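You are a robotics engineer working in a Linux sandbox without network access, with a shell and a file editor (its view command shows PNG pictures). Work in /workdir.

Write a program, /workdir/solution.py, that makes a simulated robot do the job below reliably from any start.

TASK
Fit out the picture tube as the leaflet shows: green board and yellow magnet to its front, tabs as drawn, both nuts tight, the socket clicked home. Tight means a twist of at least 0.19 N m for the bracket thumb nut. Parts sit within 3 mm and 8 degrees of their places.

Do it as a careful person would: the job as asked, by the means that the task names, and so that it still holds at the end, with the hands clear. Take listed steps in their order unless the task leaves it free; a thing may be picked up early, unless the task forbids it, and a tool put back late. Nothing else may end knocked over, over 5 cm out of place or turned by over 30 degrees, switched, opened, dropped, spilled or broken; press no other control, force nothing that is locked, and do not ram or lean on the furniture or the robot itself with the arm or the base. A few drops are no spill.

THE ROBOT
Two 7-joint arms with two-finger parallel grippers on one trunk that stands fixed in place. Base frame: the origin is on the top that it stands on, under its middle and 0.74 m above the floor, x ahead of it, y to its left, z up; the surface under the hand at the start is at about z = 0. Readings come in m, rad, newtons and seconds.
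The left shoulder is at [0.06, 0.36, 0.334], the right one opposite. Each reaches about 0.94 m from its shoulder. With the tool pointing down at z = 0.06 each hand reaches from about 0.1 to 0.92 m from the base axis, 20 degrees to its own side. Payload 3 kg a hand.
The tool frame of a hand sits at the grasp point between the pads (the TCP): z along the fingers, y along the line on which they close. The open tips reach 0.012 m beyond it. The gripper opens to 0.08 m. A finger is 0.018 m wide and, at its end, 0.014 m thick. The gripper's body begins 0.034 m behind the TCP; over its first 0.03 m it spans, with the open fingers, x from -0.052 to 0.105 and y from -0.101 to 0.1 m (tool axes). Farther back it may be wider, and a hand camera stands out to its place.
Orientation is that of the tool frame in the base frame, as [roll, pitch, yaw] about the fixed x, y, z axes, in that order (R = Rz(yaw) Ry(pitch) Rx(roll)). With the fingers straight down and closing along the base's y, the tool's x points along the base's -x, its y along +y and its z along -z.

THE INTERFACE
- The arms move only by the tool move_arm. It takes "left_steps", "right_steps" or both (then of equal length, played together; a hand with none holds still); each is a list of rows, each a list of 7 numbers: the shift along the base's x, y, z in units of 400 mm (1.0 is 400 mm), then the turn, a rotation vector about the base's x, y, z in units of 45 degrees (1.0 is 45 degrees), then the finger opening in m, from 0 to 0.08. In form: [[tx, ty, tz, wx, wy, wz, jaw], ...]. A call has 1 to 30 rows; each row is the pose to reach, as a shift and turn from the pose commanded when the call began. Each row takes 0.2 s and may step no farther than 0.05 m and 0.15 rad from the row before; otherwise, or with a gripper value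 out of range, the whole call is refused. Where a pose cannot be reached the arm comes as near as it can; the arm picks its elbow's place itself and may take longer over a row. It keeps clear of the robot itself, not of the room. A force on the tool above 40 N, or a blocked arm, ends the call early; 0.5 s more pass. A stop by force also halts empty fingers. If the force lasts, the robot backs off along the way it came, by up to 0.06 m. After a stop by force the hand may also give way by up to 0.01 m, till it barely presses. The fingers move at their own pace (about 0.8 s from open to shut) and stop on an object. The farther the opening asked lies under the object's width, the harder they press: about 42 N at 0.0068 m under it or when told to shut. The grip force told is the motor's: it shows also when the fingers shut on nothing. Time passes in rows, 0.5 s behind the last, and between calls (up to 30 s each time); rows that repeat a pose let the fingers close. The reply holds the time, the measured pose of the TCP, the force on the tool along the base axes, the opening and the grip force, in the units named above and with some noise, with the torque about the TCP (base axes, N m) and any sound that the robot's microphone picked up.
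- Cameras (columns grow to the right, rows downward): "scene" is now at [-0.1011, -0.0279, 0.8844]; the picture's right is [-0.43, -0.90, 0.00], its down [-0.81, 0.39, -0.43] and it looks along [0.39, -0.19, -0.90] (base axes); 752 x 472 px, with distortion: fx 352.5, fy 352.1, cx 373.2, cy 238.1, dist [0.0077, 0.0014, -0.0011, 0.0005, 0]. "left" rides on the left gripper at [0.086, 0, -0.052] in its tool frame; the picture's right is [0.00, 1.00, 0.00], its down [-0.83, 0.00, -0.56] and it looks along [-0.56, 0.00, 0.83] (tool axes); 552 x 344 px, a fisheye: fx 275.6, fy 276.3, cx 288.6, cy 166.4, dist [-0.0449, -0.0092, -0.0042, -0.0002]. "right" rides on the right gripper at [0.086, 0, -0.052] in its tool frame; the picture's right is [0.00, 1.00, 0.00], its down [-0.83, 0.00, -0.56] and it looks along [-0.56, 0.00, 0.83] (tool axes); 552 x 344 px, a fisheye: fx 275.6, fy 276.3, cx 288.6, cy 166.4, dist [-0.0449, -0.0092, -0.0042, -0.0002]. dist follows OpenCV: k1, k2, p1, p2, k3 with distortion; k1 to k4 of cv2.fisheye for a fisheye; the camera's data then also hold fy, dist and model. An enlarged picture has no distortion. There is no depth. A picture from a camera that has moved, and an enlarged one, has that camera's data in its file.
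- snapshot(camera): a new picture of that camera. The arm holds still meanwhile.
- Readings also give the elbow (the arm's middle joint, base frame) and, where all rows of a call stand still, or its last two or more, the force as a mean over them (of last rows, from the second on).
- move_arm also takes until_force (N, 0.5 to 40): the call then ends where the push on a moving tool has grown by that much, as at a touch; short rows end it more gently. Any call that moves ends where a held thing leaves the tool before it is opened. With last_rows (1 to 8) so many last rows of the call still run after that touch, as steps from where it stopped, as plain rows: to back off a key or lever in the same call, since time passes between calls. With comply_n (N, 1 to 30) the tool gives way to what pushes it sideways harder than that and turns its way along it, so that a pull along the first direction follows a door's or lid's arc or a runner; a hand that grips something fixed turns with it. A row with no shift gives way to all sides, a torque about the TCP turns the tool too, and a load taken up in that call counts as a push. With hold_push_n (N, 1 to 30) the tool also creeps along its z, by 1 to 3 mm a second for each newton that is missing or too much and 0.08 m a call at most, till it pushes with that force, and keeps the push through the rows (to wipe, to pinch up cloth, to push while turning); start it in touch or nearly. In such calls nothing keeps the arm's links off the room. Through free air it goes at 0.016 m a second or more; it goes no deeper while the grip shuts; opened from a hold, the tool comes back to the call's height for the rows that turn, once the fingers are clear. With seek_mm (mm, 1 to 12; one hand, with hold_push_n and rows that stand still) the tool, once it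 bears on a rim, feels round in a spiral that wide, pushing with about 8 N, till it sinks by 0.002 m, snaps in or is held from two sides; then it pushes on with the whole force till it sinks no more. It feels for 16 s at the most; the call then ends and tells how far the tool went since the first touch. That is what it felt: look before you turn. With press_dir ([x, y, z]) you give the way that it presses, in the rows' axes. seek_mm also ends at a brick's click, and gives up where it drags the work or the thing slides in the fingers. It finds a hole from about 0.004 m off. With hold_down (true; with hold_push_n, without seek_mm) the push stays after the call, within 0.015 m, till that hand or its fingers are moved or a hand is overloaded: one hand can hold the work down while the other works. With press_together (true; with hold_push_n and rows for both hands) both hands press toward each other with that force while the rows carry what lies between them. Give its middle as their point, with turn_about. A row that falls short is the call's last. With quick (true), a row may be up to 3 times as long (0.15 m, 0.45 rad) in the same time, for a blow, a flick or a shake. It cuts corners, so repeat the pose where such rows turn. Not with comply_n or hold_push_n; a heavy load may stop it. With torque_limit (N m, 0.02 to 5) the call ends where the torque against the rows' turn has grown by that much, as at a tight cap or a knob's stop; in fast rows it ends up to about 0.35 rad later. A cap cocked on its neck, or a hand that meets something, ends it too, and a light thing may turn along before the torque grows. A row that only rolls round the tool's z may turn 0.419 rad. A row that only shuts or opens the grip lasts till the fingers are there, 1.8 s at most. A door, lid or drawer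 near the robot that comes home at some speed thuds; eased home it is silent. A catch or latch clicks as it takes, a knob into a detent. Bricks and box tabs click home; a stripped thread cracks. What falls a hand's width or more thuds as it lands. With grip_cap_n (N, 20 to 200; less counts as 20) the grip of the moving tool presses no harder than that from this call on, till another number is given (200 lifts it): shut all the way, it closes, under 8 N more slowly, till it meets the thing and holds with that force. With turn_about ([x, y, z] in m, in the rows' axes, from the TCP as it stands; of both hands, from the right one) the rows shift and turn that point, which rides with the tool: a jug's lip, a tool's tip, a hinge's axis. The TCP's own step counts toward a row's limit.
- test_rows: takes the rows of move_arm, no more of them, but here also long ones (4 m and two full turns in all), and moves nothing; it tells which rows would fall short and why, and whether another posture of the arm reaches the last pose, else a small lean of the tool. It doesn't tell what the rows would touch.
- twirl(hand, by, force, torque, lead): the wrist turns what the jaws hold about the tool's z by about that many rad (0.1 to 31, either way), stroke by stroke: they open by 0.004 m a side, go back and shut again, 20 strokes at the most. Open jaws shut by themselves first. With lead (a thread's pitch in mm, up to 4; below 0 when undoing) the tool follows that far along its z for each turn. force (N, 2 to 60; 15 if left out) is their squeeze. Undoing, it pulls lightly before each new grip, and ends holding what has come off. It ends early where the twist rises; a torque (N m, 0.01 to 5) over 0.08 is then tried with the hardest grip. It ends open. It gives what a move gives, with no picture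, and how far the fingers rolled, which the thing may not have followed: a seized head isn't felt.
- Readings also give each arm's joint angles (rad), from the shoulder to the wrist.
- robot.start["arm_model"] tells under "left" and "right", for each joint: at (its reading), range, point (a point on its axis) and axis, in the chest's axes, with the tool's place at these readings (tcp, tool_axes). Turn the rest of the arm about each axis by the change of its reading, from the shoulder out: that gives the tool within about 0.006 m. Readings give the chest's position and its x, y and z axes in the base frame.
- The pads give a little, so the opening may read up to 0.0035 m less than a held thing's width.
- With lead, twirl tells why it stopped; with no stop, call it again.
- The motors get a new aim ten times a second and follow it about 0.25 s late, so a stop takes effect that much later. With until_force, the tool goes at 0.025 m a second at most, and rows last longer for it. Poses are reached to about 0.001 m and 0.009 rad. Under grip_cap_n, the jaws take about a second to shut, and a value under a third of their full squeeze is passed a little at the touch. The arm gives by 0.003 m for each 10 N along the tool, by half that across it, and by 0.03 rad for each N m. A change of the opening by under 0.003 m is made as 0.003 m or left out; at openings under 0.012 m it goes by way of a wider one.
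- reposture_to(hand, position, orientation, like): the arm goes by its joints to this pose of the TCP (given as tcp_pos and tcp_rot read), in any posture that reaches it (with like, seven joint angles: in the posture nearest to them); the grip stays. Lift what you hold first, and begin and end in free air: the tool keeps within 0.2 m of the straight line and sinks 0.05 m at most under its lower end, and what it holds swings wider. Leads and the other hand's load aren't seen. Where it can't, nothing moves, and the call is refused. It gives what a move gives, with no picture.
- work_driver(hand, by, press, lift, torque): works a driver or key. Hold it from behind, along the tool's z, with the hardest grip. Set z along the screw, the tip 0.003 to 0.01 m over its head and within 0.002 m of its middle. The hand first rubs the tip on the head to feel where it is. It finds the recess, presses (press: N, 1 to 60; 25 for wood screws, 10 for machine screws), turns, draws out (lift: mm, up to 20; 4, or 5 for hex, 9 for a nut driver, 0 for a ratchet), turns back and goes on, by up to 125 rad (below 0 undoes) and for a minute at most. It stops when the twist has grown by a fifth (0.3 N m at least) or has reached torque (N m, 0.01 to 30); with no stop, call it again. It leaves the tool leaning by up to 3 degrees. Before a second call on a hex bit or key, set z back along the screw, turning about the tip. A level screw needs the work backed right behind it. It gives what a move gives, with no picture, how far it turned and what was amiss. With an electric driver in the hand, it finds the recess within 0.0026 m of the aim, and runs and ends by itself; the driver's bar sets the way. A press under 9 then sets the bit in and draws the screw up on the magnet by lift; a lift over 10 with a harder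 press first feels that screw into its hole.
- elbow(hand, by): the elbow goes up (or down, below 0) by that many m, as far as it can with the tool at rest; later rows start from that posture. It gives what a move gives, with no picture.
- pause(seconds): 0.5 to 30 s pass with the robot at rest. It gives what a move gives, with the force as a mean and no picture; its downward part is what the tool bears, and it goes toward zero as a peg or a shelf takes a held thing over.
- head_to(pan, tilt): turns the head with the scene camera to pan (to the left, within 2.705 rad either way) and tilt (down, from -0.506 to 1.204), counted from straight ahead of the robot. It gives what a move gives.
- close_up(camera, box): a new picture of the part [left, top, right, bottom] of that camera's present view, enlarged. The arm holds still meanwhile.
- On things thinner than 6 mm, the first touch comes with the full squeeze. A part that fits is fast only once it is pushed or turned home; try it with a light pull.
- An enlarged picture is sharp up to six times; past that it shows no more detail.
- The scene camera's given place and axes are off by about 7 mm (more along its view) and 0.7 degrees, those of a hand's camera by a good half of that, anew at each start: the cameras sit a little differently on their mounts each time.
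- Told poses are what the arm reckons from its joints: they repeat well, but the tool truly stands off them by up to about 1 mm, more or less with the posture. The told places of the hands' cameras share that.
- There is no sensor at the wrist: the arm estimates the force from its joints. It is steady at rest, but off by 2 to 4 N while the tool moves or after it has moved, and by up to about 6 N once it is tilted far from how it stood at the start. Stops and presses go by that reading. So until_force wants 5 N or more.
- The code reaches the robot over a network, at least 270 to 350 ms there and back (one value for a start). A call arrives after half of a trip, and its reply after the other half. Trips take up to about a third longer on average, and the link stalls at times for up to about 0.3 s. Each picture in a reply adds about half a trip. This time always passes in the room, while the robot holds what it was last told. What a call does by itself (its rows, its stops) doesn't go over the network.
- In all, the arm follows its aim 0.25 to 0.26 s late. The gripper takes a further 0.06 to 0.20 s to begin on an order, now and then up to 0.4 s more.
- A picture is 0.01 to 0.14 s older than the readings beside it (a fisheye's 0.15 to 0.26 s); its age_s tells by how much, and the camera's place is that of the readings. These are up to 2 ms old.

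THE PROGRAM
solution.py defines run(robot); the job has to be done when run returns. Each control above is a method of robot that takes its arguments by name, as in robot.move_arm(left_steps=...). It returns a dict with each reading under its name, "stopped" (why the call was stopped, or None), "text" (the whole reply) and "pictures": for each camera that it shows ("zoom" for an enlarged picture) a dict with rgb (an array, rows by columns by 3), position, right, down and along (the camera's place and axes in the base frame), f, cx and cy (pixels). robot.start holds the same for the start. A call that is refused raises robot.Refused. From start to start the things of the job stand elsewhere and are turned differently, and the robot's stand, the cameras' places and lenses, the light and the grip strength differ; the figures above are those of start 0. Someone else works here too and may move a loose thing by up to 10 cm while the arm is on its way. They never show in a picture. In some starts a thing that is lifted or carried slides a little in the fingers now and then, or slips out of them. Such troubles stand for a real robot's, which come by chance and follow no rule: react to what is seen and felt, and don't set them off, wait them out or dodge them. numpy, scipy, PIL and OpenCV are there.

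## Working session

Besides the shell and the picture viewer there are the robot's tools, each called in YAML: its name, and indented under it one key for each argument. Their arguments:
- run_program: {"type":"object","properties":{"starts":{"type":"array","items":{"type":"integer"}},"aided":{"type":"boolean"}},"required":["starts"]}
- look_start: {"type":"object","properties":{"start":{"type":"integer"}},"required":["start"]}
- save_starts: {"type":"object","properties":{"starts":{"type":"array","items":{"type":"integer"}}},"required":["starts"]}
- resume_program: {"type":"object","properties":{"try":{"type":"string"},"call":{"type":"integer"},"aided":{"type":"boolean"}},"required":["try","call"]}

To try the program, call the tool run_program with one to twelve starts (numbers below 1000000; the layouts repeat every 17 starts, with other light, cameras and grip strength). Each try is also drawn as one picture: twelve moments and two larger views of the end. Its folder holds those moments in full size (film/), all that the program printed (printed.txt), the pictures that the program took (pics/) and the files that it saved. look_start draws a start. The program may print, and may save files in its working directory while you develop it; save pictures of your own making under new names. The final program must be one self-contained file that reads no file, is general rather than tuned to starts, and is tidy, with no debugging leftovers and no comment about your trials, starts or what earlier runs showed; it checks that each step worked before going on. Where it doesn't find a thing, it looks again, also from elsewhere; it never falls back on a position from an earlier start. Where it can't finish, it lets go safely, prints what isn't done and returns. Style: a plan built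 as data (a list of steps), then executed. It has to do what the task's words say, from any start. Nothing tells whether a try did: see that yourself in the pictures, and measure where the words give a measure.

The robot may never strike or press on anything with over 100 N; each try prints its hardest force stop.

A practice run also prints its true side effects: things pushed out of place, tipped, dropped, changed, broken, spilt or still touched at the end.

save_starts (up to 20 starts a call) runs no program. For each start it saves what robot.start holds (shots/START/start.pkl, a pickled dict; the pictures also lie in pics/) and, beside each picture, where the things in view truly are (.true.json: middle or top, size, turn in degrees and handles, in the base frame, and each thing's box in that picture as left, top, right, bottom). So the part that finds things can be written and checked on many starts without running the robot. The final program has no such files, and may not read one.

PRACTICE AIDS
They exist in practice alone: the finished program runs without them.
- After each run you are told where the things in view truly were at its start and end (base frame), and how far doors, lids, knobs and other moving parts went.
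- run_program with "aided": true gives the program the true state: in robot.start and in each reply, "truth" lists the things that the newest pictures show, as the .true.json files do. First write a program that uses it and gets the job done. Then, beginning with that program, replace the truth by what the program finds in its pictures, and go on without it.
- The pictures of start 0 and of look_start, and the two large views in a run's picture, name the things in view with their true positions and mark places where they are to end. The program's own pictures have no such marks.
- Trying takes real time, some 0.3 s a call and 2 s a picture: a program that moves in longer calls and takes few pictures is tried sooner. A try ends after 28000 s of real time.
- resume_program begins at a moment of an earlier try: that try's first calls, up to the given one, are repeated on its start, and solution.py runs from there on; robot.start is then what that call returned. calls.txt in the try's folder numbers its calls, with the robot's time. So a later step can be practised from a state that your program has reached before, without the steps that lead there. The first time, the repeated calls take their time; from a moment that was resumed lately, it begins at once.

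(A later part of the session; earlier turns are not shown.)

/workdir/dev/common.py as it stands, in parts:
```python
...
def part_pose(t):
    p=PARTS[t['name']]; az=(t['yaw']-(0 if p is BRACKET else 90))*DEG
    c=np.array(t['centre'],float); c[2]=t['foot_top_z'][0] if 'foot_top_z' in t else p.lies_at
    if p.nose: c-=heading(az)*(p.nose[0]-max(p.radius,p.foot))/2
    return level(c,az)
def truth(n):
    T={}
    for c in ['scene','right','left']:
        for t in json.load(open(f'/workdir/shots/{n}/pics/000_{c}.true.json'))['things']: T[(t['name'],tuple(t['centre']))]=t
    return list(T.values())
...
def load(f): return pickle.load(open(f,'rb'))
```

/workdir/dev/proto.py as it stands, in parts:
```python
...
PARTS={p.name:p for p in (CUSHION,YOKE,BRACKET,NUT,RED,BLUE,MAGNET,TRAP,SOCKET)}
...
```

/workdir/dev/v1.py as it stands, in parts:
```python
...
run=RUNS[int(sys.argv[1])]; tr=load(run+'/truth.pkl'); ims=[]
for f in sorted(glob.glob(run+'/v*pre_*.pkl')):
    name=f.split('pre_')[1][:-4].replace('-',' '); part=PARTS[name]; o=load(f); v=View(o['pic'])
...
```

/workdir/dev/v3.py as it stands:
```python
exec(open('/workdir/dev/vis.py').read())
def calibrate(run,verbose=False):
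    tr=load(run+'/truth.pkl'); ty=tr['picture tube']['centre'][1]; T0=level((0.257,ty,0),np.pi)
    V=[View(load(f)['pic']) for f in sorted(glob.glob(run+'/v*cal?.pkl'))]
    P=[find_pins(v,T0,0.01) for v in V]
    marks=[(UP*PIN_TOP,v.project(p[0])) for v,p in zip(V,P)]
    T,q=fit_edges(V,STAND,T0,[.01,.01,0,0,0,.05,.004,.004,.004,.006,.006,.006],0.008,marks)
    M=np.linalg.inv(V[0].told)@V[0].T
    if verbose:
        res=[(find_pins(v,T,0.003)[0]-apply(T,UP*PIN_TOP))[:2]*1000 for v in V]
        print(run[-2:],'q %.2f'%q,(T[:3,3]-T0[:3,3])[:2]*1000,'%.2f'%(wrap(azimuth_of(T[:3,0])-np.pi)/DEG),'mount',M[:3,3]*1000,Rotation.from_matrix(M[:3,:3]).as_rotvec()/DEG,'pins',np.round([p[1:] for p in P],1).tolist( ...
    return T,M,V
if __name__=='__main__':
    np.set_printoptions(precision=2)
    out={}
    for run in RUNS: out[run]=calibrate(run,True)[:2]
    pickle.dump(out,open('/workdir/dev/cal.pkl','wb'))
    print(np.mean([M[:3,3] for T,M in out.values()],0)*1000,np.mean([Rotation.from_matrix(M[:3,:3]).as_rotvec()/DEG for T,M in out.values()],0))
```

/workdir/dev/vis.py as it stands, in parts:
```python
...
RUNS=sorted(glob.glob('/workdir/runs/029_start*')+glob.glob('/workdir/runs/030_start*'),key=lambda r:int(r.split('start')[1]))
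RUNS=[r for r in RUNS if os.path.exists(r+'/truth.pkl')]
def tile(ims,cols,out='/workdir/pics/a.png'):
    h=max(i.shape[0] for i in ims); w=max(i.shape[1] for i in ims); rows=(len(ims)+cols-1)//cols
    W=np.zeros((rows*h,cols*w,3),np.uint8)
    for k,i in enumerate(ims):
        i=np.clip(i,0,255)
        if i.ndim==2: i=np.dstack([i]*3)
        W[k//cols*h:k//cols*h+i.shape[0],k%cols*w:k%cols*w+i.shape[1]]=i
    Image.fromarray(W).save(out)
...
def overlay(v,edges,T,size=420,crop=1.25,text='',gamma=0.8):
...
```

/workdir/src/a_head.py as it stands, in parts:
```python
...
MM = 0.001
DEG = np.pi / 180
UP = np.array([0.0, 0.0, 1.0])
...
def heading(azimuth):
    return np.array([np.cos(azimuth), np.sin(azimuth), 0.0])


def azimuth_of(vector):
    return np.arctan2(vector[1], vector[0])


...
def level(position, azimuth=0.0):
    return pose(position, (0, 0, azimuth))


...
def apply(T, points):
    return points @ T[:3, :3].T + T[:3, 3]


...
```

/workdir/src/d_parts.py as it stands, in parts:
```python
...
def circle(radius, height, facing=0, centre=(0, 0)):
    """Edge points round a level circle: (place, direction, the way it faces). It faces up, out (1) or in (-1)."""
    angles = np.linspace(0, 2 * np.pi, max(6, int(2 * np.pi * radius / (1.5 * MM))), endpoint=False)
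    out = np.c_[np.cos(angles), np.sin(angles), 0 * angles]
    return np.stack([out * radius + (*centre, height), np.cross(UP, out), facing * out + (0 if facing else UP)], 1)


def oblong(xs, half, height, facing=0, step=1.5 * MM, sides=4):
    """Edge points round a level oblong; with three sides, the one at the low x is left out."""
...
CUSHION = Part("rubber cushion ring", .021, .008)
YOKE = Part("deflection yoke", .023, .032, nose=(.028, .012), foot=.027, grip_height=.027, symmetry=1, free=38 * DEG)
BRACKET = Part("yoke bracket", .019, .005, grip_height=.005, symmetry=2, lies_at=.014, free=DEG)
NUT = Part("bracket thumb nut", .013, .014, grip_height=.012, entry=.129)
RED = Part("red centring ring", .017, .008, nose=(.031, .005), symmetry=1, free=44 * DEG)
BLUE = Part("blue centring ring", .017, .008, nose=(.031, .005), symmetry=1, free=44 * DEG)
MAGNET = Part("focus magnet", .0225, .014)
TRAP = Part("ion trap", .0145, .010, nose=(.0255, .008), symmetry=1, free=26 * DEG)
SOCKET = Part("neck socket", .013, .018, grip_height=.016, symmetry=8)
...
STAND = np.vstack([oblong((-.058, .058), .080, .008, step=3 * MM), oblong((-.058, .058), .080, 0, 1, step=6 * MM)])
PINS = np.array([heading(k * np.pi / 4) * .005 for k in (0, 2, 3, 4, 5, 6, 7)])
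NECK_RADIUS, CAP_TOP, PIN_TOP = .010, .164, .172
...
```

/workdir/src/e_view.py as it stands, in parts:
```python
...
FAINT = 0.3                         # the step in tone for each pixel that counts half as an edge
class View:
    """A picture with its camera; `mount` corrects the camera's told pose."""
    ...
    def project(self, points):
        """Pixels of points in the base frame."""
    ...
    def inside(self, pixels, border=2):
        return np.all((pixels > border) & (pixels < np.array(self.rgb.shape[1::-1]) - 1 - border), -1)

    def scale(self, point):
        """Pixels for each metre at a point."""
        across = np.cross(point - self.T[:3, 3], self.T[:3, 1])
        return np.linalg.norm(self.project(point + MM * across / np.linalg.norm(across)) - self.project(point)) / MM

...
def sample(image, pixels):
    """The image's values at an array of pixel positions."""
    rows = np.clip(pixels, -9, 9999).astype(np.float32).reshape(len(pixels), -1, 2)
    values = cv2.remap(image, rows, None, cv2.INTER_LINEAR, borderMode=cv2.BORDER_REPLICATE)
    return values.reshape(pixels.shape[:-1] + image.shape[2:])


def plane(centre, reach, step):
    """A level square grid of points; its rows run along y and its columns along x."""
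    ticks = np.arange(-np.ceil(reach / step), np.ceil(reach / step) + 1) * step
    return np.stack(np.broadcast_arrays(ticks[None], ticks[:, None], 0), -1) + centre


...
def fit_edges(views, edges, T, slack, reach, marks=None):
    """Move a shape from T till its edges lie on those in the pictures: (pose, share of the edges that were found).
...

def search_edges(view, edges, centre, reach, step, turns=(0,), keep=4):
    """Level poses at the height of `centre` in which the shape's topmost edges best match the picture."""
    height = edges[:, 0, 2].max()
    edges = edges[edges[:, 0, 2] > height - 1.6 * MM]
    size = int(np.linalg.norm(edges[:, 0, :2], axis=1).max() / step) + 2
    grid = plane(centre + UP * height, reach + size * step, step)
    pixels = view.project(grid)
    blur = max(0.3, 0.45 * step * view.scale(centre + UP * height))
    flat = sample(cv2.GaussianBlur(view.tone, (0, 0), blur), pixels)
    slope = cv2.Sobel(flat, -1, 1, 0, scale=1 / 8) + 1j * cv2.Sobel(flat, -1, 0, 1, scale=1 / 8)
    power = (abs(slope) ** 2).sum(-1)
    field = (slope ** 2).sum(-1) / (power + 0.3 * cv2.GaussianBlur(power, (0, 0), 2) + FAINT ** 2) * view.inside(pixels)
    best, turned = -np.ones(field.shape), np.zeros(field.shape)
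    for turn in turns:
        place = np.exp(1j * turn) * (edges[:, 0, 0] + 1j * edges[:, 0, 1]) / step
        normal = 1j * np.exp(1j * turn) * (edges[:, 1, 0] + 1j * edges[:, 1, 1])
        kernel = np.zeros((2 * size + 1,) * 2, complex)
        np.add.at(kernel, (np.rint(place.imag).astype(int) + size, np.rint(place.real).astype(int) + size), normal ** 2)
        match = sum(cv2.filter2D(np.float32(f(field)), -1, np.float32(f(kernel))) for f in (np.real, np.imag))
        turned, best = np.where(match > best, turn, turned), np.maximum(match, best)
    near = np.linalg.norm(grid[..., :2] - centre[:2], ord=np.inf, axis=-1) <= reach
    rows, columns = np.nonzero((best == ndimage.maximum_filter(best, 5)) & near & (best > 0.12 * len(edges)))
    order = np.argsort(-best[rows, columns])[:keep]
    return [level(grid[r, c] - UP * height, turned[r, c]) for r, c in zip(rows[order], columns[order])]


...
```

View /workdir/pics/a.png

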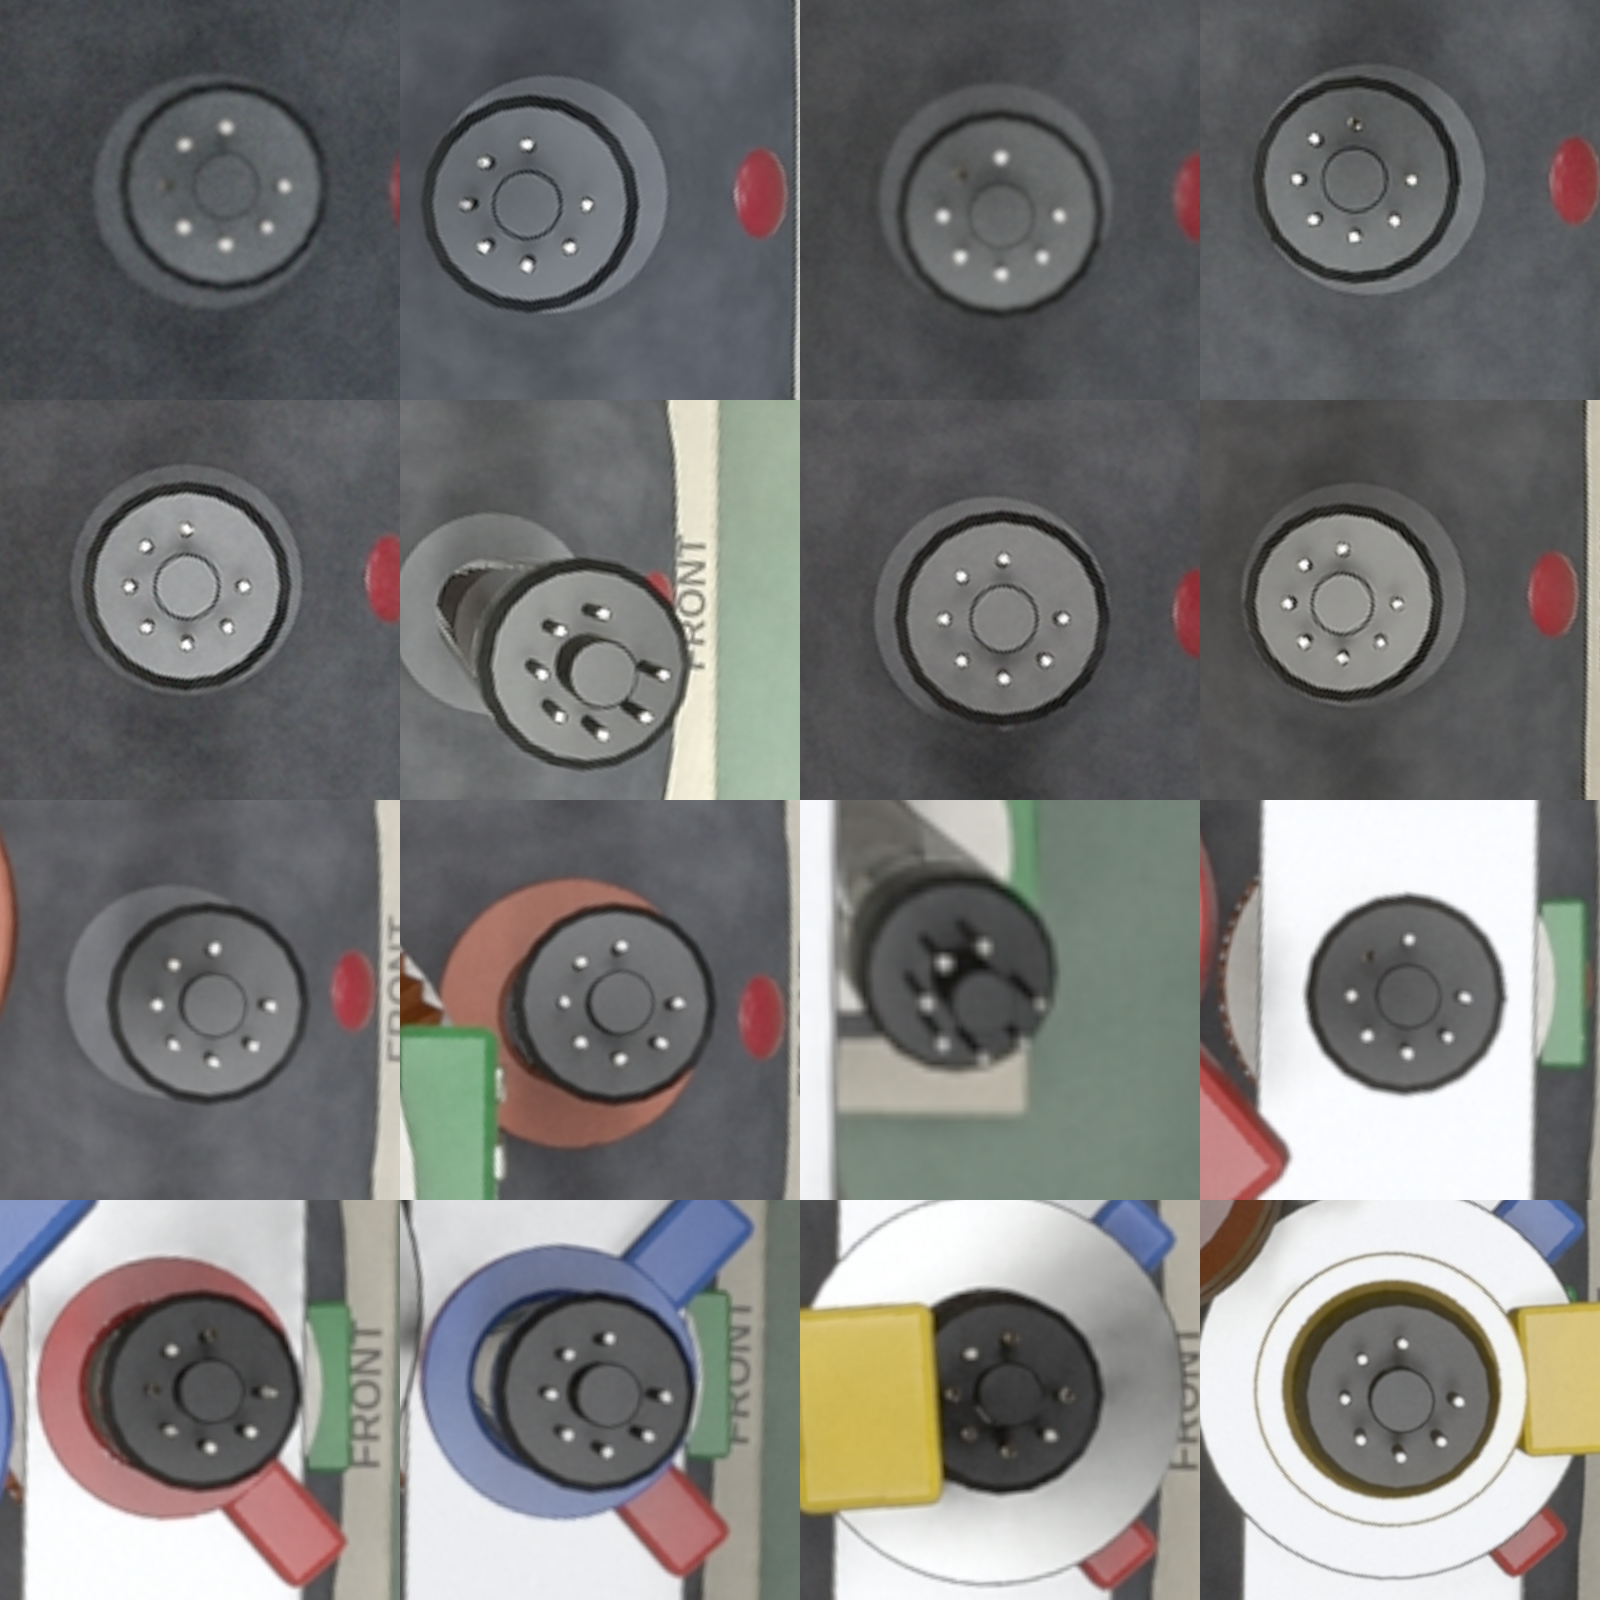

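```bash
cd /workdir; python3 - <<'EOF'
s=open('src/e_view.py').read()
a=s.index('def search_edges')
new='''def edge_field(view, grid, step):
    """The direction of the edges on a level grid, as complex numbers of twice their angle and of size up to 1."""
    pixels = view.project(grid)
    blur = max(0.3, 0.45 * step * view.scale(grid.mean((0, 1))))
    flat = sample(cv2.GaussianBlur(view.tone, (0, 0), blur), pixels)
    slope = cv2.Sobel(flat, -1, 1, 0, scale=1 / 8) + 1j * cv2.Sobel(flat, -1, 0, 1, scale=1 / 8)
    power = (abs(slope) ** 2).sum(-1)
    faint = FAINT * min(1, step * view.scale(grid.mean((0, 1))))
    return (slope ** 2).sum(-1) / (power + 0.5 * cv2.GaussianBlur(power, (0, 0), 2) + faint ** 2) * view.inside(pixels)


def match_edges(field, edges, step, turn=0):
    """For each place on the grid of an edge field, how well the edges match there, seen from above."""
    place, along = (np.exp(1j * turn) * (edges[:, k, 0] + 1j * edges[:, k, 1]) for k in (0, 1))
    size = int(abs(place).max() / step) + 2
    kernel = np.zeros((2 * size + 1,) * 2, complex)
    np.add.at(kernel, tuple(np.rint(v / step).astype(int) + size for v in (place.imag, place.real)), -along ** 2)
    return sum(cv2.filter2D(np.float32(f(field)), -1, np.float32(f(kernel))) for f in (np.real, np.imag)) / len(edges)


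def search_edges(view, edges, centre, reach, step, turns=(0,), keep=4):
    """Level poses at the height of `centre` in which the shape's topmost edges best match the picture."""
    height = edges[:, 0, 2].max()
    edges = edges[edges[:, 0, 2] > height - 1.6 * MM]
    grid = plane(centre + UP * height, reach + np.linalg.norm(edges[:, 0, :2], axis=1).max(), step)
    field = edge_field(view, grid, step)
    best, turned = np.zeros(field.shape), np.zeros(field.shape)
    for turn in turns:
        match = match_edges(field, edges, step, turn)
        turned, best = np.where(match > best, turn, turned), np.maximum(match, best)
    near = abs(grid[..., :2] - centre[:2]).max(-1) <= reach
    rows, columns = np.nonzero((best == ndimage.maximum_filter(best, 5)) & near & (best > 0.1))
    order = np.argsort(-best[rows, columns])[:keep]
    return [level(grid[r, c] - UP * height, turned[r, c]) for r, c in zip(rows[order], columns[order])]


def find_pins(view, tube, reach):
    """The middle of the tips of the tube's pins, within `reach` of where the pose `tube` has it, or None.

    The tips show as bright spots, unless they lie in the shade; the cap's rim below them is a second cue.
    """
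    step, middle = 0.125 * MM, apply(tube, UP * PIN_TOP)
    grid = plane(middle, reach + .013, step)
    flat = cv2.GaussianBlur(sample(view.tone.mean(-1), view.project(grid)), (0, 0), 3.2)
    (yy, xy), xx = np.gradient(np.gradient(flat, axis=0)), np.gradient(np.gradient(flat, axis=1), axis=1)
    spots = np.sqrt(np.maximum(-(xx + yy) / 2 - np.hypot((xx - yy) / 2, xy), 0) / 0.05)
    match = np.mean([np.roll(np.tanh(spots), (-round(y / step), -round(x / step)), (0, 1))
                     for x, y, _ in PINS @ tube[:3, :3].T], 0)
    rim = match_edges(edge_field(view, grid + UP * (CAP_TOP - PIN_TOP), step), CAP, step)
    match = np.where(np.linalg.norm(grid - middle, axis=-1) < reach, match + 0.5 * rim, 0)
    best = np.unravel_index(match.argmax(), match.shape)
    rival = match[np.linalg.norm(grid - grid[best], axis=-1) > 1.5 * MM].max()
    return grid[best], match[best], rival, rim[best]
'''
s=s[:a]+new
open('src/e_view.py','w').write(s)
s=open('src/d_parts.py').read()
s=s.replace('''PINS = ''','''CAP = np.vstack([circle(.0098, 0), circle(.0088, 0)])
PINS = ''')
open('src/d_parts.py','w').write(s)
EOF
sed -i 's/np.round(\[p\[1:\] for p in P\],1)/np.round([p[1:] for p in P],2)/' dev/v3.py
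cat > dev/v4.py <<'EOF'
exec(open('/workdir/dev/vis.py').read())
for f in ['012_start15/v017_beside_cushion','012_start15/v034_beside_deflection','012_start15/v056_beside_yoke','027_start15/v014_beside_centring','027_start15/v032_beside_centring','027_start15/v049_beside_focus','027_start15/v081_beside_ion','027_start15/v121_beside_socket']+[f[5:-4] for f in sorted(glob.glob('runs/0[12][27]_start15/v*done*.pkl'))]:
    v=View(load('runs/'+f+'.pkl')['pic']); p=find_pins(v,level((0.257,-0.45,0),np.pi),0.01); print(f,(p[0]-(0.257,-0.45,0.172))*1000,np.round(p[1:],2))
EOF
time python3 dev/v3.py; python3 dev/v4.py
```

```text
17 q 0.87 [ 0.51 -0.45] 0.29 mount [-2.06 -1.38  4.16] [-0.16 -0.04 -0.12] pins [[0.8799999952316284, 0.3499999940395355, 0.3700000047683716], [0.6700000166893005, 0.4300000071525574, 0.4000000059604645], [0.5799999833106995, 0.41999998688697815, 0.3700000047683716]] [[0.0, -0.12], [-0.12, -0.12], [0.25, 0.0]]
18 q 0.81 [ 0.79 -0.56] -0.19 mount [-4.49 -5.09  5.65] [-0.27  0.25 -0.05] pins [[0.5600000023841858, 0.3499999940395355, 0.4699999988079071], [0.6200000047683716, 0.3700000047683716, 0.4099999964237213], [0.5899999737739563, 0.3799999952316284, 0.4399999976158142]] [[-0.12, 0.0], [-0.12, -0.38], [0.5, 0.0]]
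19 q 0.85 [ 0.38 -1.06] 0.14 mount [ 1.34 -0.08 -4.38] [ 0.31  0.04 -0.06] pins [[1.2200000286102295, 0.4699999988079071, 0.6499999761581421], [1.100000023841858, 0.6100000143051147, 0.4099999964237213], [1.2100000381469727, 0.4699999988079071, 0.6200000047683716]] [[-0.12, 0.0], [0.0, 0.25], [0.12, 0.0]]
20 q 0.88 [-0.73 -0.13] 0.07 mount [-4.14 -0.32 -3.35] [ 0.25  0.11 -0.17] pins [[1.2400000095367432, 0.5, 0.699999988079071], [1.159999966621399, 0.46000000834465027, 0.550000011920929], [1.25, 0.5, 0.699999988079071]] [[0.0, 0.12], [-0.12, 0.12], [0.0, 0.0]]
21 q 0.82 [-0.54 -0.47] 0.22 mount [-0.93 -0.23 -4.32] [ 0.11 -0.34 -0.43] pins [[1.190000057220459, 0.49000000953674316, 0.6299999952316284], [1.1399999856948853, 0.5099999904632568, 0.5699999928474426], [1.2100000381469727, 0.47999998927116394, 0.6399999856948853]] [[-0.12, 0.25], [0.12, -0.12], [-0.12, -0.12]]
22 q 0.85 [-0.63 -0.79] -0.25 mount [-1.57 -1.25 -0.74] [0.02 0.05 0.34] pins [[1.0700000524520874, 0.4399999976158142, 0.7599999904632568], [1.159999966621399, 0.5199999809265137, 0.6600000262260437], [1.190000057220459, 0.44999998807907104, 0.7599999904632568]] [[0.0, 0.0], [0.12, 0.12], [0.12, -0.12]]
23 q 0.87 [0.19 0.48] -0.02 mount [-6.22  1.15  3.51] [-0.2   0.14 -0.35] pins [[0.6600000262260437, 0.4000000059604645, 0.4399999976158142], [0.6299999952316284, 0.44999998807907104, 0.38999998569488525], [0.75, 0.4099999964237213, 0.49000000953674316]] [[-0.12, 0.0], [-0.12, -0.12], [0.25, 0.0]]
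24 q 0.84 [-0.82  0.66] 0.25 mount [ 2.26 -1.09  1.93] [-0.18  0.05 -0.27] pins [[1.0499999523162842, 0.5, 0.6499999761581421], [1.0800000429153442, 0.46000000834465027, 0.550000011920929], [1.159999966621399, 0.41999998688697815, 0.6499999761581421]] [[0.25, 0.0], [0.0, -0.25], [0.0, 0.12]]
25 q 0.88 [-0.29 -0.87] 0.15 mount [-1.06  1.    0.54] [-0.34 -0.14 -0.06] pins [[1.100000023841858, 0.38999998569488525, 0.699999988079071], [1.1799999475479126, 0.4300000071525574, 0.6399999856948853], [1.100000023841858, 0.46000000834465027, 0.7099999785423279]] [[0.0, 0.12], [0.12, 0.0], [0.12, 0.0]]
26 q 0.84 [-0.86  0.28] -0.14 mount [ 2.36 -1.16 -5.92] [ 0.02 -0.34 -0.43] pins [[1.1200000047683716, 0.5, 0.47999998927116394], [1.0199999809265137, 0.5299999713897705, 0.3199999928474426], [1.1100000143051147, 0.49000000953674316, 0.4699999988079071]] [[0.12, 0.0], [0.0, -0.12], [0.0, 0.25]]
27 q 0.88 [-0.3  -0.12] 0.31 mount [-4.84  2.24  0.99] [ 0.01  0.1  -0.41] pins [[1.149999976158142, 0.4399999976158142, 0.699999988079071], [1.1200000047683716, 0.49000000953674316, 0.6000000238418579], [1.190000057220459, 0.41999998688697815, 0.7099999785423279]] [[0.12, 0.12], [0.0, -0.12], [0.0, 0.12]]
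28 q 0.76 [1.11 0.7 ] -0.02 mount [-3.24 -1.8  -8.21] [ 0.18 -0.15 -0.19] pins [[0.949999988079071, 0.5, 0.36000001430511475], [0.9399999976158142, 0.4699999988079071, 0.2199999988079071], [1.0499999523162842, 0.5400000214576721, 0.3700000047683716]] [[0.12, -0.25], [-0.12, -0.12], [0.25, 0.12]]
29 q 0.82 [ 0.82 -0.71] 0.38 mount [ 3.77  3.14 -1.26] [-0.18  0.5  -0.6 ] pins [[1.2200000286102295, 0.47999998927116394, 0.7099999785423279], [1.190000057220459, 0.44999998807907104, 0.6299999952316284], [1.2599999904632568, 0.49000000953674316, 0.7200000286102295]] [[-0.12, 0.12], [0.12, 0.0], [-0.12, 0.12]]
30 q 0.58 [ 1.27 -0.3 ] -0.15 mount [-2.36 -1.46 -1.79] [ 0.03 -0.12 -0.34] pins [[1.1200000047683716, 0.46000000834465027, 0.75], [1.2000000476837158, 0.5199999809265137, 0.699999988079071], [1.25, 0.4699999988079071, 0.75]] [[0.12, -0.12], [-0.38, 0.12], [0.12, 0.25]]
33 q 0.85 [0.63 0.16] -0.54 mount [-1.35  0.89 -5.96] [-0.11  0.13  0.21] pins [[1.1799999475479126, 0.5199999809265137, 0.5400000214576721], [1.1299999952316284, 0.5199999809265137, 0.46000000834465027], [1.1799999475479126, 0.4699999988079071, 0.5299999713897705]] [[0.12, 0.0], [0.12, 0.12], [0.12, -0.12]]
[-1.5  -0.36 -1.28] [-0.03  0.02 -0.2 ]
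012_start15/v017_beside_cushion [-1.25   0.625  0.   ] [1.24 0.46 0.71]
012_start15/v034_beside_deflection [-1.875  0.25   0.   ] [1.23 0.49 0.67]
012_start15/v056_beside_yoke [1.5   0.375 0.   ] [1.   0.41 0.51]
027_start15/v014_beside_centring [-0.75 -0.25  0.  ] [1.09 0.47 0.62]
027_start15/v032_beside_centring [-1.   -0.75  0.  ] [0.96 0.44 0.65]
027_start15/v049_beside_focus [-0.75  -0.375  0.   ] [1.23 0.47 0.68]
027_start15/v081_beside_ion [-0.75  -0.375  0.   ] [0.91 0.35 0.44]
027_start15/v121_beside_socket [-0.125  0.125  0.   ] [1.23 0.54 0.63]
012_start15/v024_done_cushion [-2.125  0.5    0.   ] [1.17 0.46 0.47]
012_start15/v041_done_deflection [-2.125 -0.5    0.   ] [1.26 0.52 0.63]
012_start15/v063_done_yoke [1.125 0.375 0.   ] [1.15 0.54 0.54]
027_start15/v021_done_centring [-1.375 -0.625  0.   ] [1.22 0.43 0.55]
027_start15/v039_done_centring [-1.625 -1.125  0.   ] [1.25 0.48 0.62]
027_start15/v056_done_focus [-1.5   -0.375  0.   ] [1.22 0.45 0.57]
027_start15/v088_done_ion [-1.625 -0.875  0.   ] [1.25 0.45 0.62]
real	0m6.297s
user	0m5.525s
sys	0m1.031s
```

```bash
cd /workdir; cat > dev/v5.py <<'EOF'
exec(open('/workdir/dev/vis.py').read())
cal=load('dev/cal.pkl'); rows=[]
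def radial(v,T,z,r0,r1,az=None):
    a=np.arange(0,360,2)*DEG if az is None else az; r=np.arange(r0,r1,0.05*MM)
    P=r[:,None,None]*np.stack([np.cos(a),np.sin(a),0*a],-1)[None]+UP*z
    t=sample(v.tone,v.project(apply(T,P))); g=np.linalg.norm(np.gradient(t,axis=0),axis=-1)
    return r,np.median(g,1)
def peaks(r,g,n=5):
    k=[i for i in range(1,len(g)-1) if g[i]>=g[i-1] and g[i]>g[i+1]]; k=sorted(sorted(k,key=lambda i:-g[i])[:n])
    return ' '.join('%.2f(%.0f)'%(r[i]*1000,g[i]/g.max()*9) for i in k)
if __name__=='__main__':
  for run in RUNS:
    T,M=cal[run]; V=[View(load(f)['pic'],M) for f in sorted(glob.glob(run+'/v*cal?.pkl'))]
    out=[]
    for v in V:
        c=find_pins(v,T,0.002)[0]; R=[]
        for p in PINS@T[:3,:3].T:
            g=plane(c+p,0.0009,0.05*MM); t=sample(v.tone.mean(-1),v.project(g)); w=np.maximum(t-(t.max()+np.median(t))/2,0)
            R.append((g*w[...,None]).sum((0,1))/w.sum()-c)
        out.append(np.median(np.linalg.norm(R,axis=1))*1000)
    C=level(c*(1,1,0),0); r,g=radial(V[2],C,0.164,0.007,0.0115); r2,g2=radial(V[2],C,0.172,0.002,0.004)
    # cap height from the oblique view
    v=V[1]; c=find_pins(v,T,0.002)[0]; T2,q=fit_edges([v],circle(.0088,0),level(c*(1,1,0)+UP*0.164),[.003,.003,0,0,0,0],0.5*MM)
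    d=(v.T[:3,3]-c); dz=(T2[:3,3]-c)[:2]@d[:2]/(d[:2]@d[:2])*d[2]
    print(run[-2:],np.round(out,2),peaks(r,g,2),peaks(r2,g2,2),'cap z off %.2f'%(dz*1000))
EOF
python3 dev/v5.py
```

```text
17 [5.25 5.26 5.24] 8.85(9) 9.85(6) 2.65(9) 3.10(6) cap z off 0.23
18 [5.27 5.24 5.23] 8.80(9) 9.90(8) 2.70(9) 3.20(7) cap z off 0.01
19 [5.22 5.2  5.25] 8.85(9) 9.85(8) 2.65(9) 3.15(7) cap z off 0.54
20 [5.23 5.23 5.24] 8.85(9) 9.85(6) 2.65(9) 3.15(6) cap z off 0.25
21 [5.24 5.22 5.23] 8.90(9) 9.75(7) 2.60(9) 3.20(7) cap z off 0.42
22 [5.25 5.22 5.24] 8.80(9) 9.85(7) 2.65(9) 3.10(7) cap z off -0.24
23 [5.24 5.28 5.26] 8.80(9) 9.85(7) 2.65(9) 3.10(7) cap z off 0.01
24 [5.24 5.25 5.2 ] 9.00(9) 9.80(7) 2.50(9) 3.15(7) cap z off 0.26
25 [5.18 5.19 5.25] 8.95(9) 9.75(7) 2.60(9) 3.30(6) cap z off 0.10
26 [5.26 5.27 5.25] 8.85(9) 9.90(8) 2.70(9) 3.15(8) cap z off 0.22
27 [5.25 5.23 5.21] 8.90(9) 9.80(7) 2.70(9) 3.20(7) cap z off 0.08
28 [5.24 5.19 5.28] 8.90(9) 9.95(8) 2.65(9) 3.20(6) cap z off -0.14
29 [5.23 5.19 5.2 ] 8.95(9) 9.80(6) 2.65(9) 3.20(5) cap z off 0.52
30 [5.23 5.28 5.25] 8.85(9) 9.90(8) 2.70(9) 3.10(7) cap z off 0.15
33 [5.23 5.18 5.24] 8.90(9) 9.80(8) 2.60(9) 3.15(8) cap z off 0.35
```

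```bash
cd /workdir; sed -i 's/circle(.0098, 0), circle(.0088, 0)/circle(.00985, 0), circle(.00885, 0)/; s/4) \* .005 for/4) * .00525 for/' src/d_parts.py
python3 - <<'EOF'
s=open('/workdir/dev/v3.py').read()
s=s.replace('''    P=[find_pins(v,T0,0.01) for v in V]
''','''    T,q=fit_edges(V,STAND,T0,[.01,.01,0,0,0,.05,.004,.004,.004,.006,.006,.006],0.008)
    P=[find_pins(v,T,0.005) for v in V]
    for v in V: v.T=v.told
''').replace("marks=[(UP*PIN_TOP,v.project(p[0])) for v,p in zip(V,P)]\n    ","").replace("    for v in V: v.T=v.told\n","    marks=[(UP*PIN_TOP,v.project(p[0])) for v,p in zip(V,P)]\n    for v in V: v.T=v.told\n").replace("np.round([p[1:] for p in P],2).tolist()","np.array([p[1:3] for p in P]).ravel()").replace("np.round(res,2).tolist()","np.ravel(res)")
open('/workdir/dev/v3.py','w').write(s)
EOF
python3 dev/v3.py
cat > dev/v6.py <<'EOF'
exec(open('/workdir/dev/v5.py').read().split("if __name__")[0])
def ring(ro,ri,h): return np.vstack([circle(ro,h),circle(ri,h-0.001),circle(ro,0,1),circle(ri,0.001,-1)])
E0={CUSHION:ring(.021,.0105,.008),RED:ring(.017,.0105,.008),BLUE:ring(.017,.0105,.008),MAGNET:ring(.0225,.0105,.014),TRAP:ring(.0145,.0105,.010),
 YOKE:np.vstack([circle(.023,.032),circle(.0106,.032)]),NUT:np.vstack([circle(.0127,.014),circle(.0035,.014),circle(.0127,0,1)]),SOCKET:np.vstack([circle(.0113,.018),circle(.013,.0165),circle(.013,0,1)])}
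acc={}
for run in RUNS:
    tr=load(run+'/truth.pkl'); M=cal[run][1]
    for f in sorted(glob.glob(run+'/v*pre_*.pkl')):
        name=f.split('pre_')[1][:-4].replace('-',' '); part=PARTS[name]; o=load(f); v=View(o['pic'],M)
        if part is BRACKET: continue
        t=min([t for t in o['truth'] if t['name']==name] or [None],key=lambda t:0 if t is None else np.linalg.norm(t['centre']-o['T'][:3,3]))
        if t is None: continue
        T=part_pose(t); T2,q=fit_edges([v],E0[part],T,[.003,.003,0,0,0,0],1.5*MM)
        d=v.T[:3,3]-T2[:3,3]; a=azimuth_of(d)-azimuth_of(T2[:3,0])
        r,g=radial(v,T2,part.height,0.002,0.026,np.r_[a+np.pi/2+np.arange(-20,20,2)*DEG,a-np.pi/2+np.arange(-20,20,2)*DEG])
        acc.setdefault(name,[]).append((g/g.max(),(T2[:3,3]-T[:3,3])[:2]*1000,q))
for name,L in acc.items():
    print(name,len(L),peaks(r,np.mean([l[0] for l in L],0),5),'err rms',np.sqrt(np.mean([l[1]**2 for l in L],0)),'q',np.mean([l[2] for l in L]).round(2))
EOF
python3 dev/v6.py
```

```text
17 q 0.90 [ 0.6  -0.46] 0.29 mount [-1.84 -1.53  4.18] [-0.21 -0.08 -0.11] pins [1.31 0.44 1.25 0.49 1.26 0.54] [ 0.   -0.12 -0.12  0.    0.    0.  ]
18 q 0.88 [ 0.87 -0.41] -0.10 mount [-3.93 -4.76  5.75] [-0.25  0.14 -0.13] pins [1.27 0.49 1.25 0.52 1.3  0.5 ] [ 0.12  0.   -0.12 -0.12  0.    0.12]
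19 q 0.87 [ 0.37 -1.09] 0.10 mount [ 1.33 -0.19 -4.4 ] [ 0.28  0.04 -0.02] pins [1.29 0.49 1.22 0.62 1.28 0.5 ] [-0.12  0.    0.    0.25  0.12  0.  ]
20 q 0.89 [-0.66 -0.15] 0.06 mount [-4.22 -0.22 -3.35] [ 0.26  0.13 -0.16] pins [1.28 0.51 1.23 0.47 1.28 0.56] [0.   0.   0.   0.   0.   0.12]
21 q 0.80 [-0.5  -0.47] 0.22 mount [-0.98 -0.12 -4.29] [ 0.12 -0.33 -0.43] pins [1.25 0.51 1.19 0.49 1.26 0.48] [-0.12  0.12  0.25 -0.12 -0.12 -0.12]
22 q 0.85 [-0.63 -0.79] -0.23 mount [-1.63 -1.3  -0.75] [0.01 0.06 0.32] pins [1.2  0.51 1.21 0.63 1.25 0.5 ] [ 0.    0.    0.12  0.12  0.12 -0.12]
23 q 0.87 [0.19 0.59] 0.03 mount [-5.8   1.04  3.44] [-0.23  0.06 -0.4 ] pins [1.24 0.48 1.2  0.6  1.27 0.49] [ 0.12  0.   -0.12  0.    0.    0.  ]
24 q 0.84 [-0.86  0.6 ] 0.23 mount [ 2.25 -1.14  1.94] [-0.18  0.05 -0.25] pins [1.14 0.46 1.22 0.53 1.26 0.49] [ 0.25  0.12  0.   -0.12  0.    0.12]
25 q 0.86 [-0.2  -0.86] 0.15 mount [-0.94  0.97  0.51] [-0.36 -0.17 -0.06] pins [1.14 0.46 1.21 0.49 1.18 0.47] [0. 0. 0. 0. 0. 0.]
26 q 0.85 [-0.93  0.33] -0.13 mount [ 2.32 -1.38 -5.89] [-0.02 -0.33 -0.45] pins [1.27 0.51 1.21 0.57 1.27 0.53] [ 0.12  0.    0.   -0.12  0.    0.  ]
27 q 0.89 [-0.32 -0.07] 0.34 mount [-4.74  2.23  0.99] [ 0.01  0.08 -0.43] pins [1.26 0.47 1.25 0.49 1.27 0.51] [ 0.12  0.    0.   -0.12 -0.12  0.12]
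28 q 0.76 [1.08 0.71] -0.09 mount [-3.05 -2.02 -8.17] [ 0.13 -0.17 -0.13] pins [1.19 0.51 1.2  0.5  1.25 0.55] [ 0.12 -0.12 -0.25 -0.12  0.12  0.12]
29 q 0.82 [ 0.76 -0.74] 0.38 mount [ 3.72  3.02 -1.28] [-0.2  0.5 -0.6] pins [1.24 0.53 1.19 0.49 1.27 0.53] [-0.12  0.12  0.12  0.   -0.12  0.  ]
30 q 0.61 [ 1.32 -0.29] -0.13 mount [-2.31 -1.38 -1.79] [ 0.04 -0.13 -0.35] pins [1.15 0.43 1.24 0.57 1.29 0.55] [ 0.12 -0.25 -0.38  0.    0.12  0.25]
33 q 0.83 [0.67 0.11] -0.58 mount [-1.39  0.74 -5.99] [-0.15  0.14  0.24] pins [1.27 0.53 1.23 0.5  1.28 0.49] [0.   0.   0.   0.12 0.12 0.  ]
[-1.41 -0.4  -1.27] [-0.05  0.   -0.2 ]Traceback (most recent call last):
  File "/workdir/dev/v6.py", line 13, in <module>
    T=part_pose(t); T2,q=fit_edges([v],E0[part],T,[.003,.003,0,0,0,0],1.5*MM)
                         ~~~~~~~~~^^^^^^^^^^^^^^^^^^^^^^^^^^^^^^^^^^^^^^^^^^^
  File "<string>", line 682, in fit_edges
  File "<string>", line 639, in edge_peaks
Failed: out of sight
```

```bash
cd /workdir; python3 - <<'EOF'
s=open('dev/v6.py').read()
s=s.replace("        T=part_pose(t); T2","        T=part_pose(t)\n        if not v.inside(v.project(T[:3,3]),150): continue\n        T2")
open('dev/v6.py','w').write(s)
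EOF
python3 dev/v6.py
```

```text
neck socket 15 6.40(5) 6.55(5) 8.40(4) 11.05(8) 12.80(9) err rms [0.726 0.873] q 0.58
bracket thumb nut 23 2.20(1) 2.50(1) 2.80(1) 3.40(9) 12.55(5) err rms [0.681 0.843] q 0.54
red centring ring 14 8.60(1) 8.75(1) 10.40(8) 11.60(8) 17.05(9) err rms [0.895 0.732] q 0.76
rubber cushion ring 15 9.55(2) 10.45(9) 11.85(6) 20.75(5) 21.00(5) err rms [0.707 0.815] q 0.78
deflection yoke 12 8.30(0) 8.85(1) 9.80(0) 10.60(9) 23.10(9) err rms [0.78  0.805] q 0.84
focus magnet 15 10.50(9) 11.55(7) 12.10(1) 21.95(7) 22.35(4) err rms [0.7   0.813] q 0.54
ion trap 14 9.35(1) 9.60(1) 10.45(5) 11.60(9) 14.20(8) err rms [0.777 0.873] q 0.69
blue centring ring 15 9.30(2) 10.40(8) 11.65(9) 16.70(9) 17.05(8) err rms [0.823 0.931] q 0.73
```

```bash
cd /workdir; cat > dev/shapes.py <<'EOF'
def ring(radius,height,lip=.0116):
    return np.vstack([circle(radius,height),circle(lip,height),circle(.0105,height-.001),circle(radius,0,1),circle(.0105,.001,-1)])
def tab(xs,half,top): return oblong(xs,half,top,sides=3,step=1*MM)
EDGES={CUSHION:ring(.0209,.008,.01185),
 RED:np.vstack([ring(.017,.008),tab((.017,.031),.005,.0075)]),
 MAGNET:np.vstack([ring(.0224,.0135,.01155),circle(.0219,.014)]),
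 TRAP:np.vstack([ring(.0143,.010),tab((.0145,.0255),.008,.0095)]),
 YOKE:np.vstack([circle(.0231,.032),circle(.0106,.032),tab((.022,.028),.012,.029)]),
 NUT:np.vstack([circle(.01255,.014),circle(.00345,.014),circle(.01255,0,1)]),
 SOCKET:np.vstack([circle(.01105,.018),circle(.0129,.0165),circle(.0129,0,1)]+[circle(.0014,.018,0,heading(k*np.pi/4)[:2]*.0075) for k in range(8)]),
 BRACKET:np.vstack([oblong((-.078,.078),.019,.005,step=2.5*MM),oblong((-.078,.078),.019,0,1,step=5*MM),circle(.01125,.005),circle(.004,.005,0,(-.066,0)),circle(.004,.005,0,(.066,0))])}
EDGES[BLUE]=EDGES[RED]
EOF
cat > dev/v7.py <<'EOF'
exec(open('/workdir/dev/vis.py').read()); exec(open('/workdir/dev/shapes.py').read()); cal=load('dev/cal.pkl')
ims=[]; want=sys.argv[1].split(','); n=int(sys.argv[2])
for w in want:
  k=0
  for run in RUNS[int(sys.argv[3]):]:
    tr=load(run+'/truth.pkl'); M=cal[run][1]
    for f in sorted(glob.glob(run+'/v*pre_*%s*.pkl'%w))[:1]:
        name=f.split('pre_')[1][:-4].replace('-',' '); part=PARTS[name]; o=load(f); v=View(o['pic'],M)
        t=min([t for t in o['truth'] if t['name']==name] or [None],key=lambda t:0 if t is None else np.linalg.norm(t['centre']-o['T'][:3,3]))
        if t is None or k>=n: continue
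        T=part_pose(t)
        if not v.inside(v.project(T[:3,3]),150): continue
        T2,q=fit_edges([v],EDGES[part],T,[.003,.003,0,0,0,.05 if part.symmetry else 0],1.5*MM); k+=1
        ims.append(overlay(v,EDGES[part],T2,410,1.2,'%s q%.2f %s'%(run[-2:],q,(T2[:3,3]-T[:3,3])[:2]*1000)))
tile(ims,4)
EOF
python3 dev/v7.py deflection,ion,socket,red 4 0
```

```text
(no output)
```

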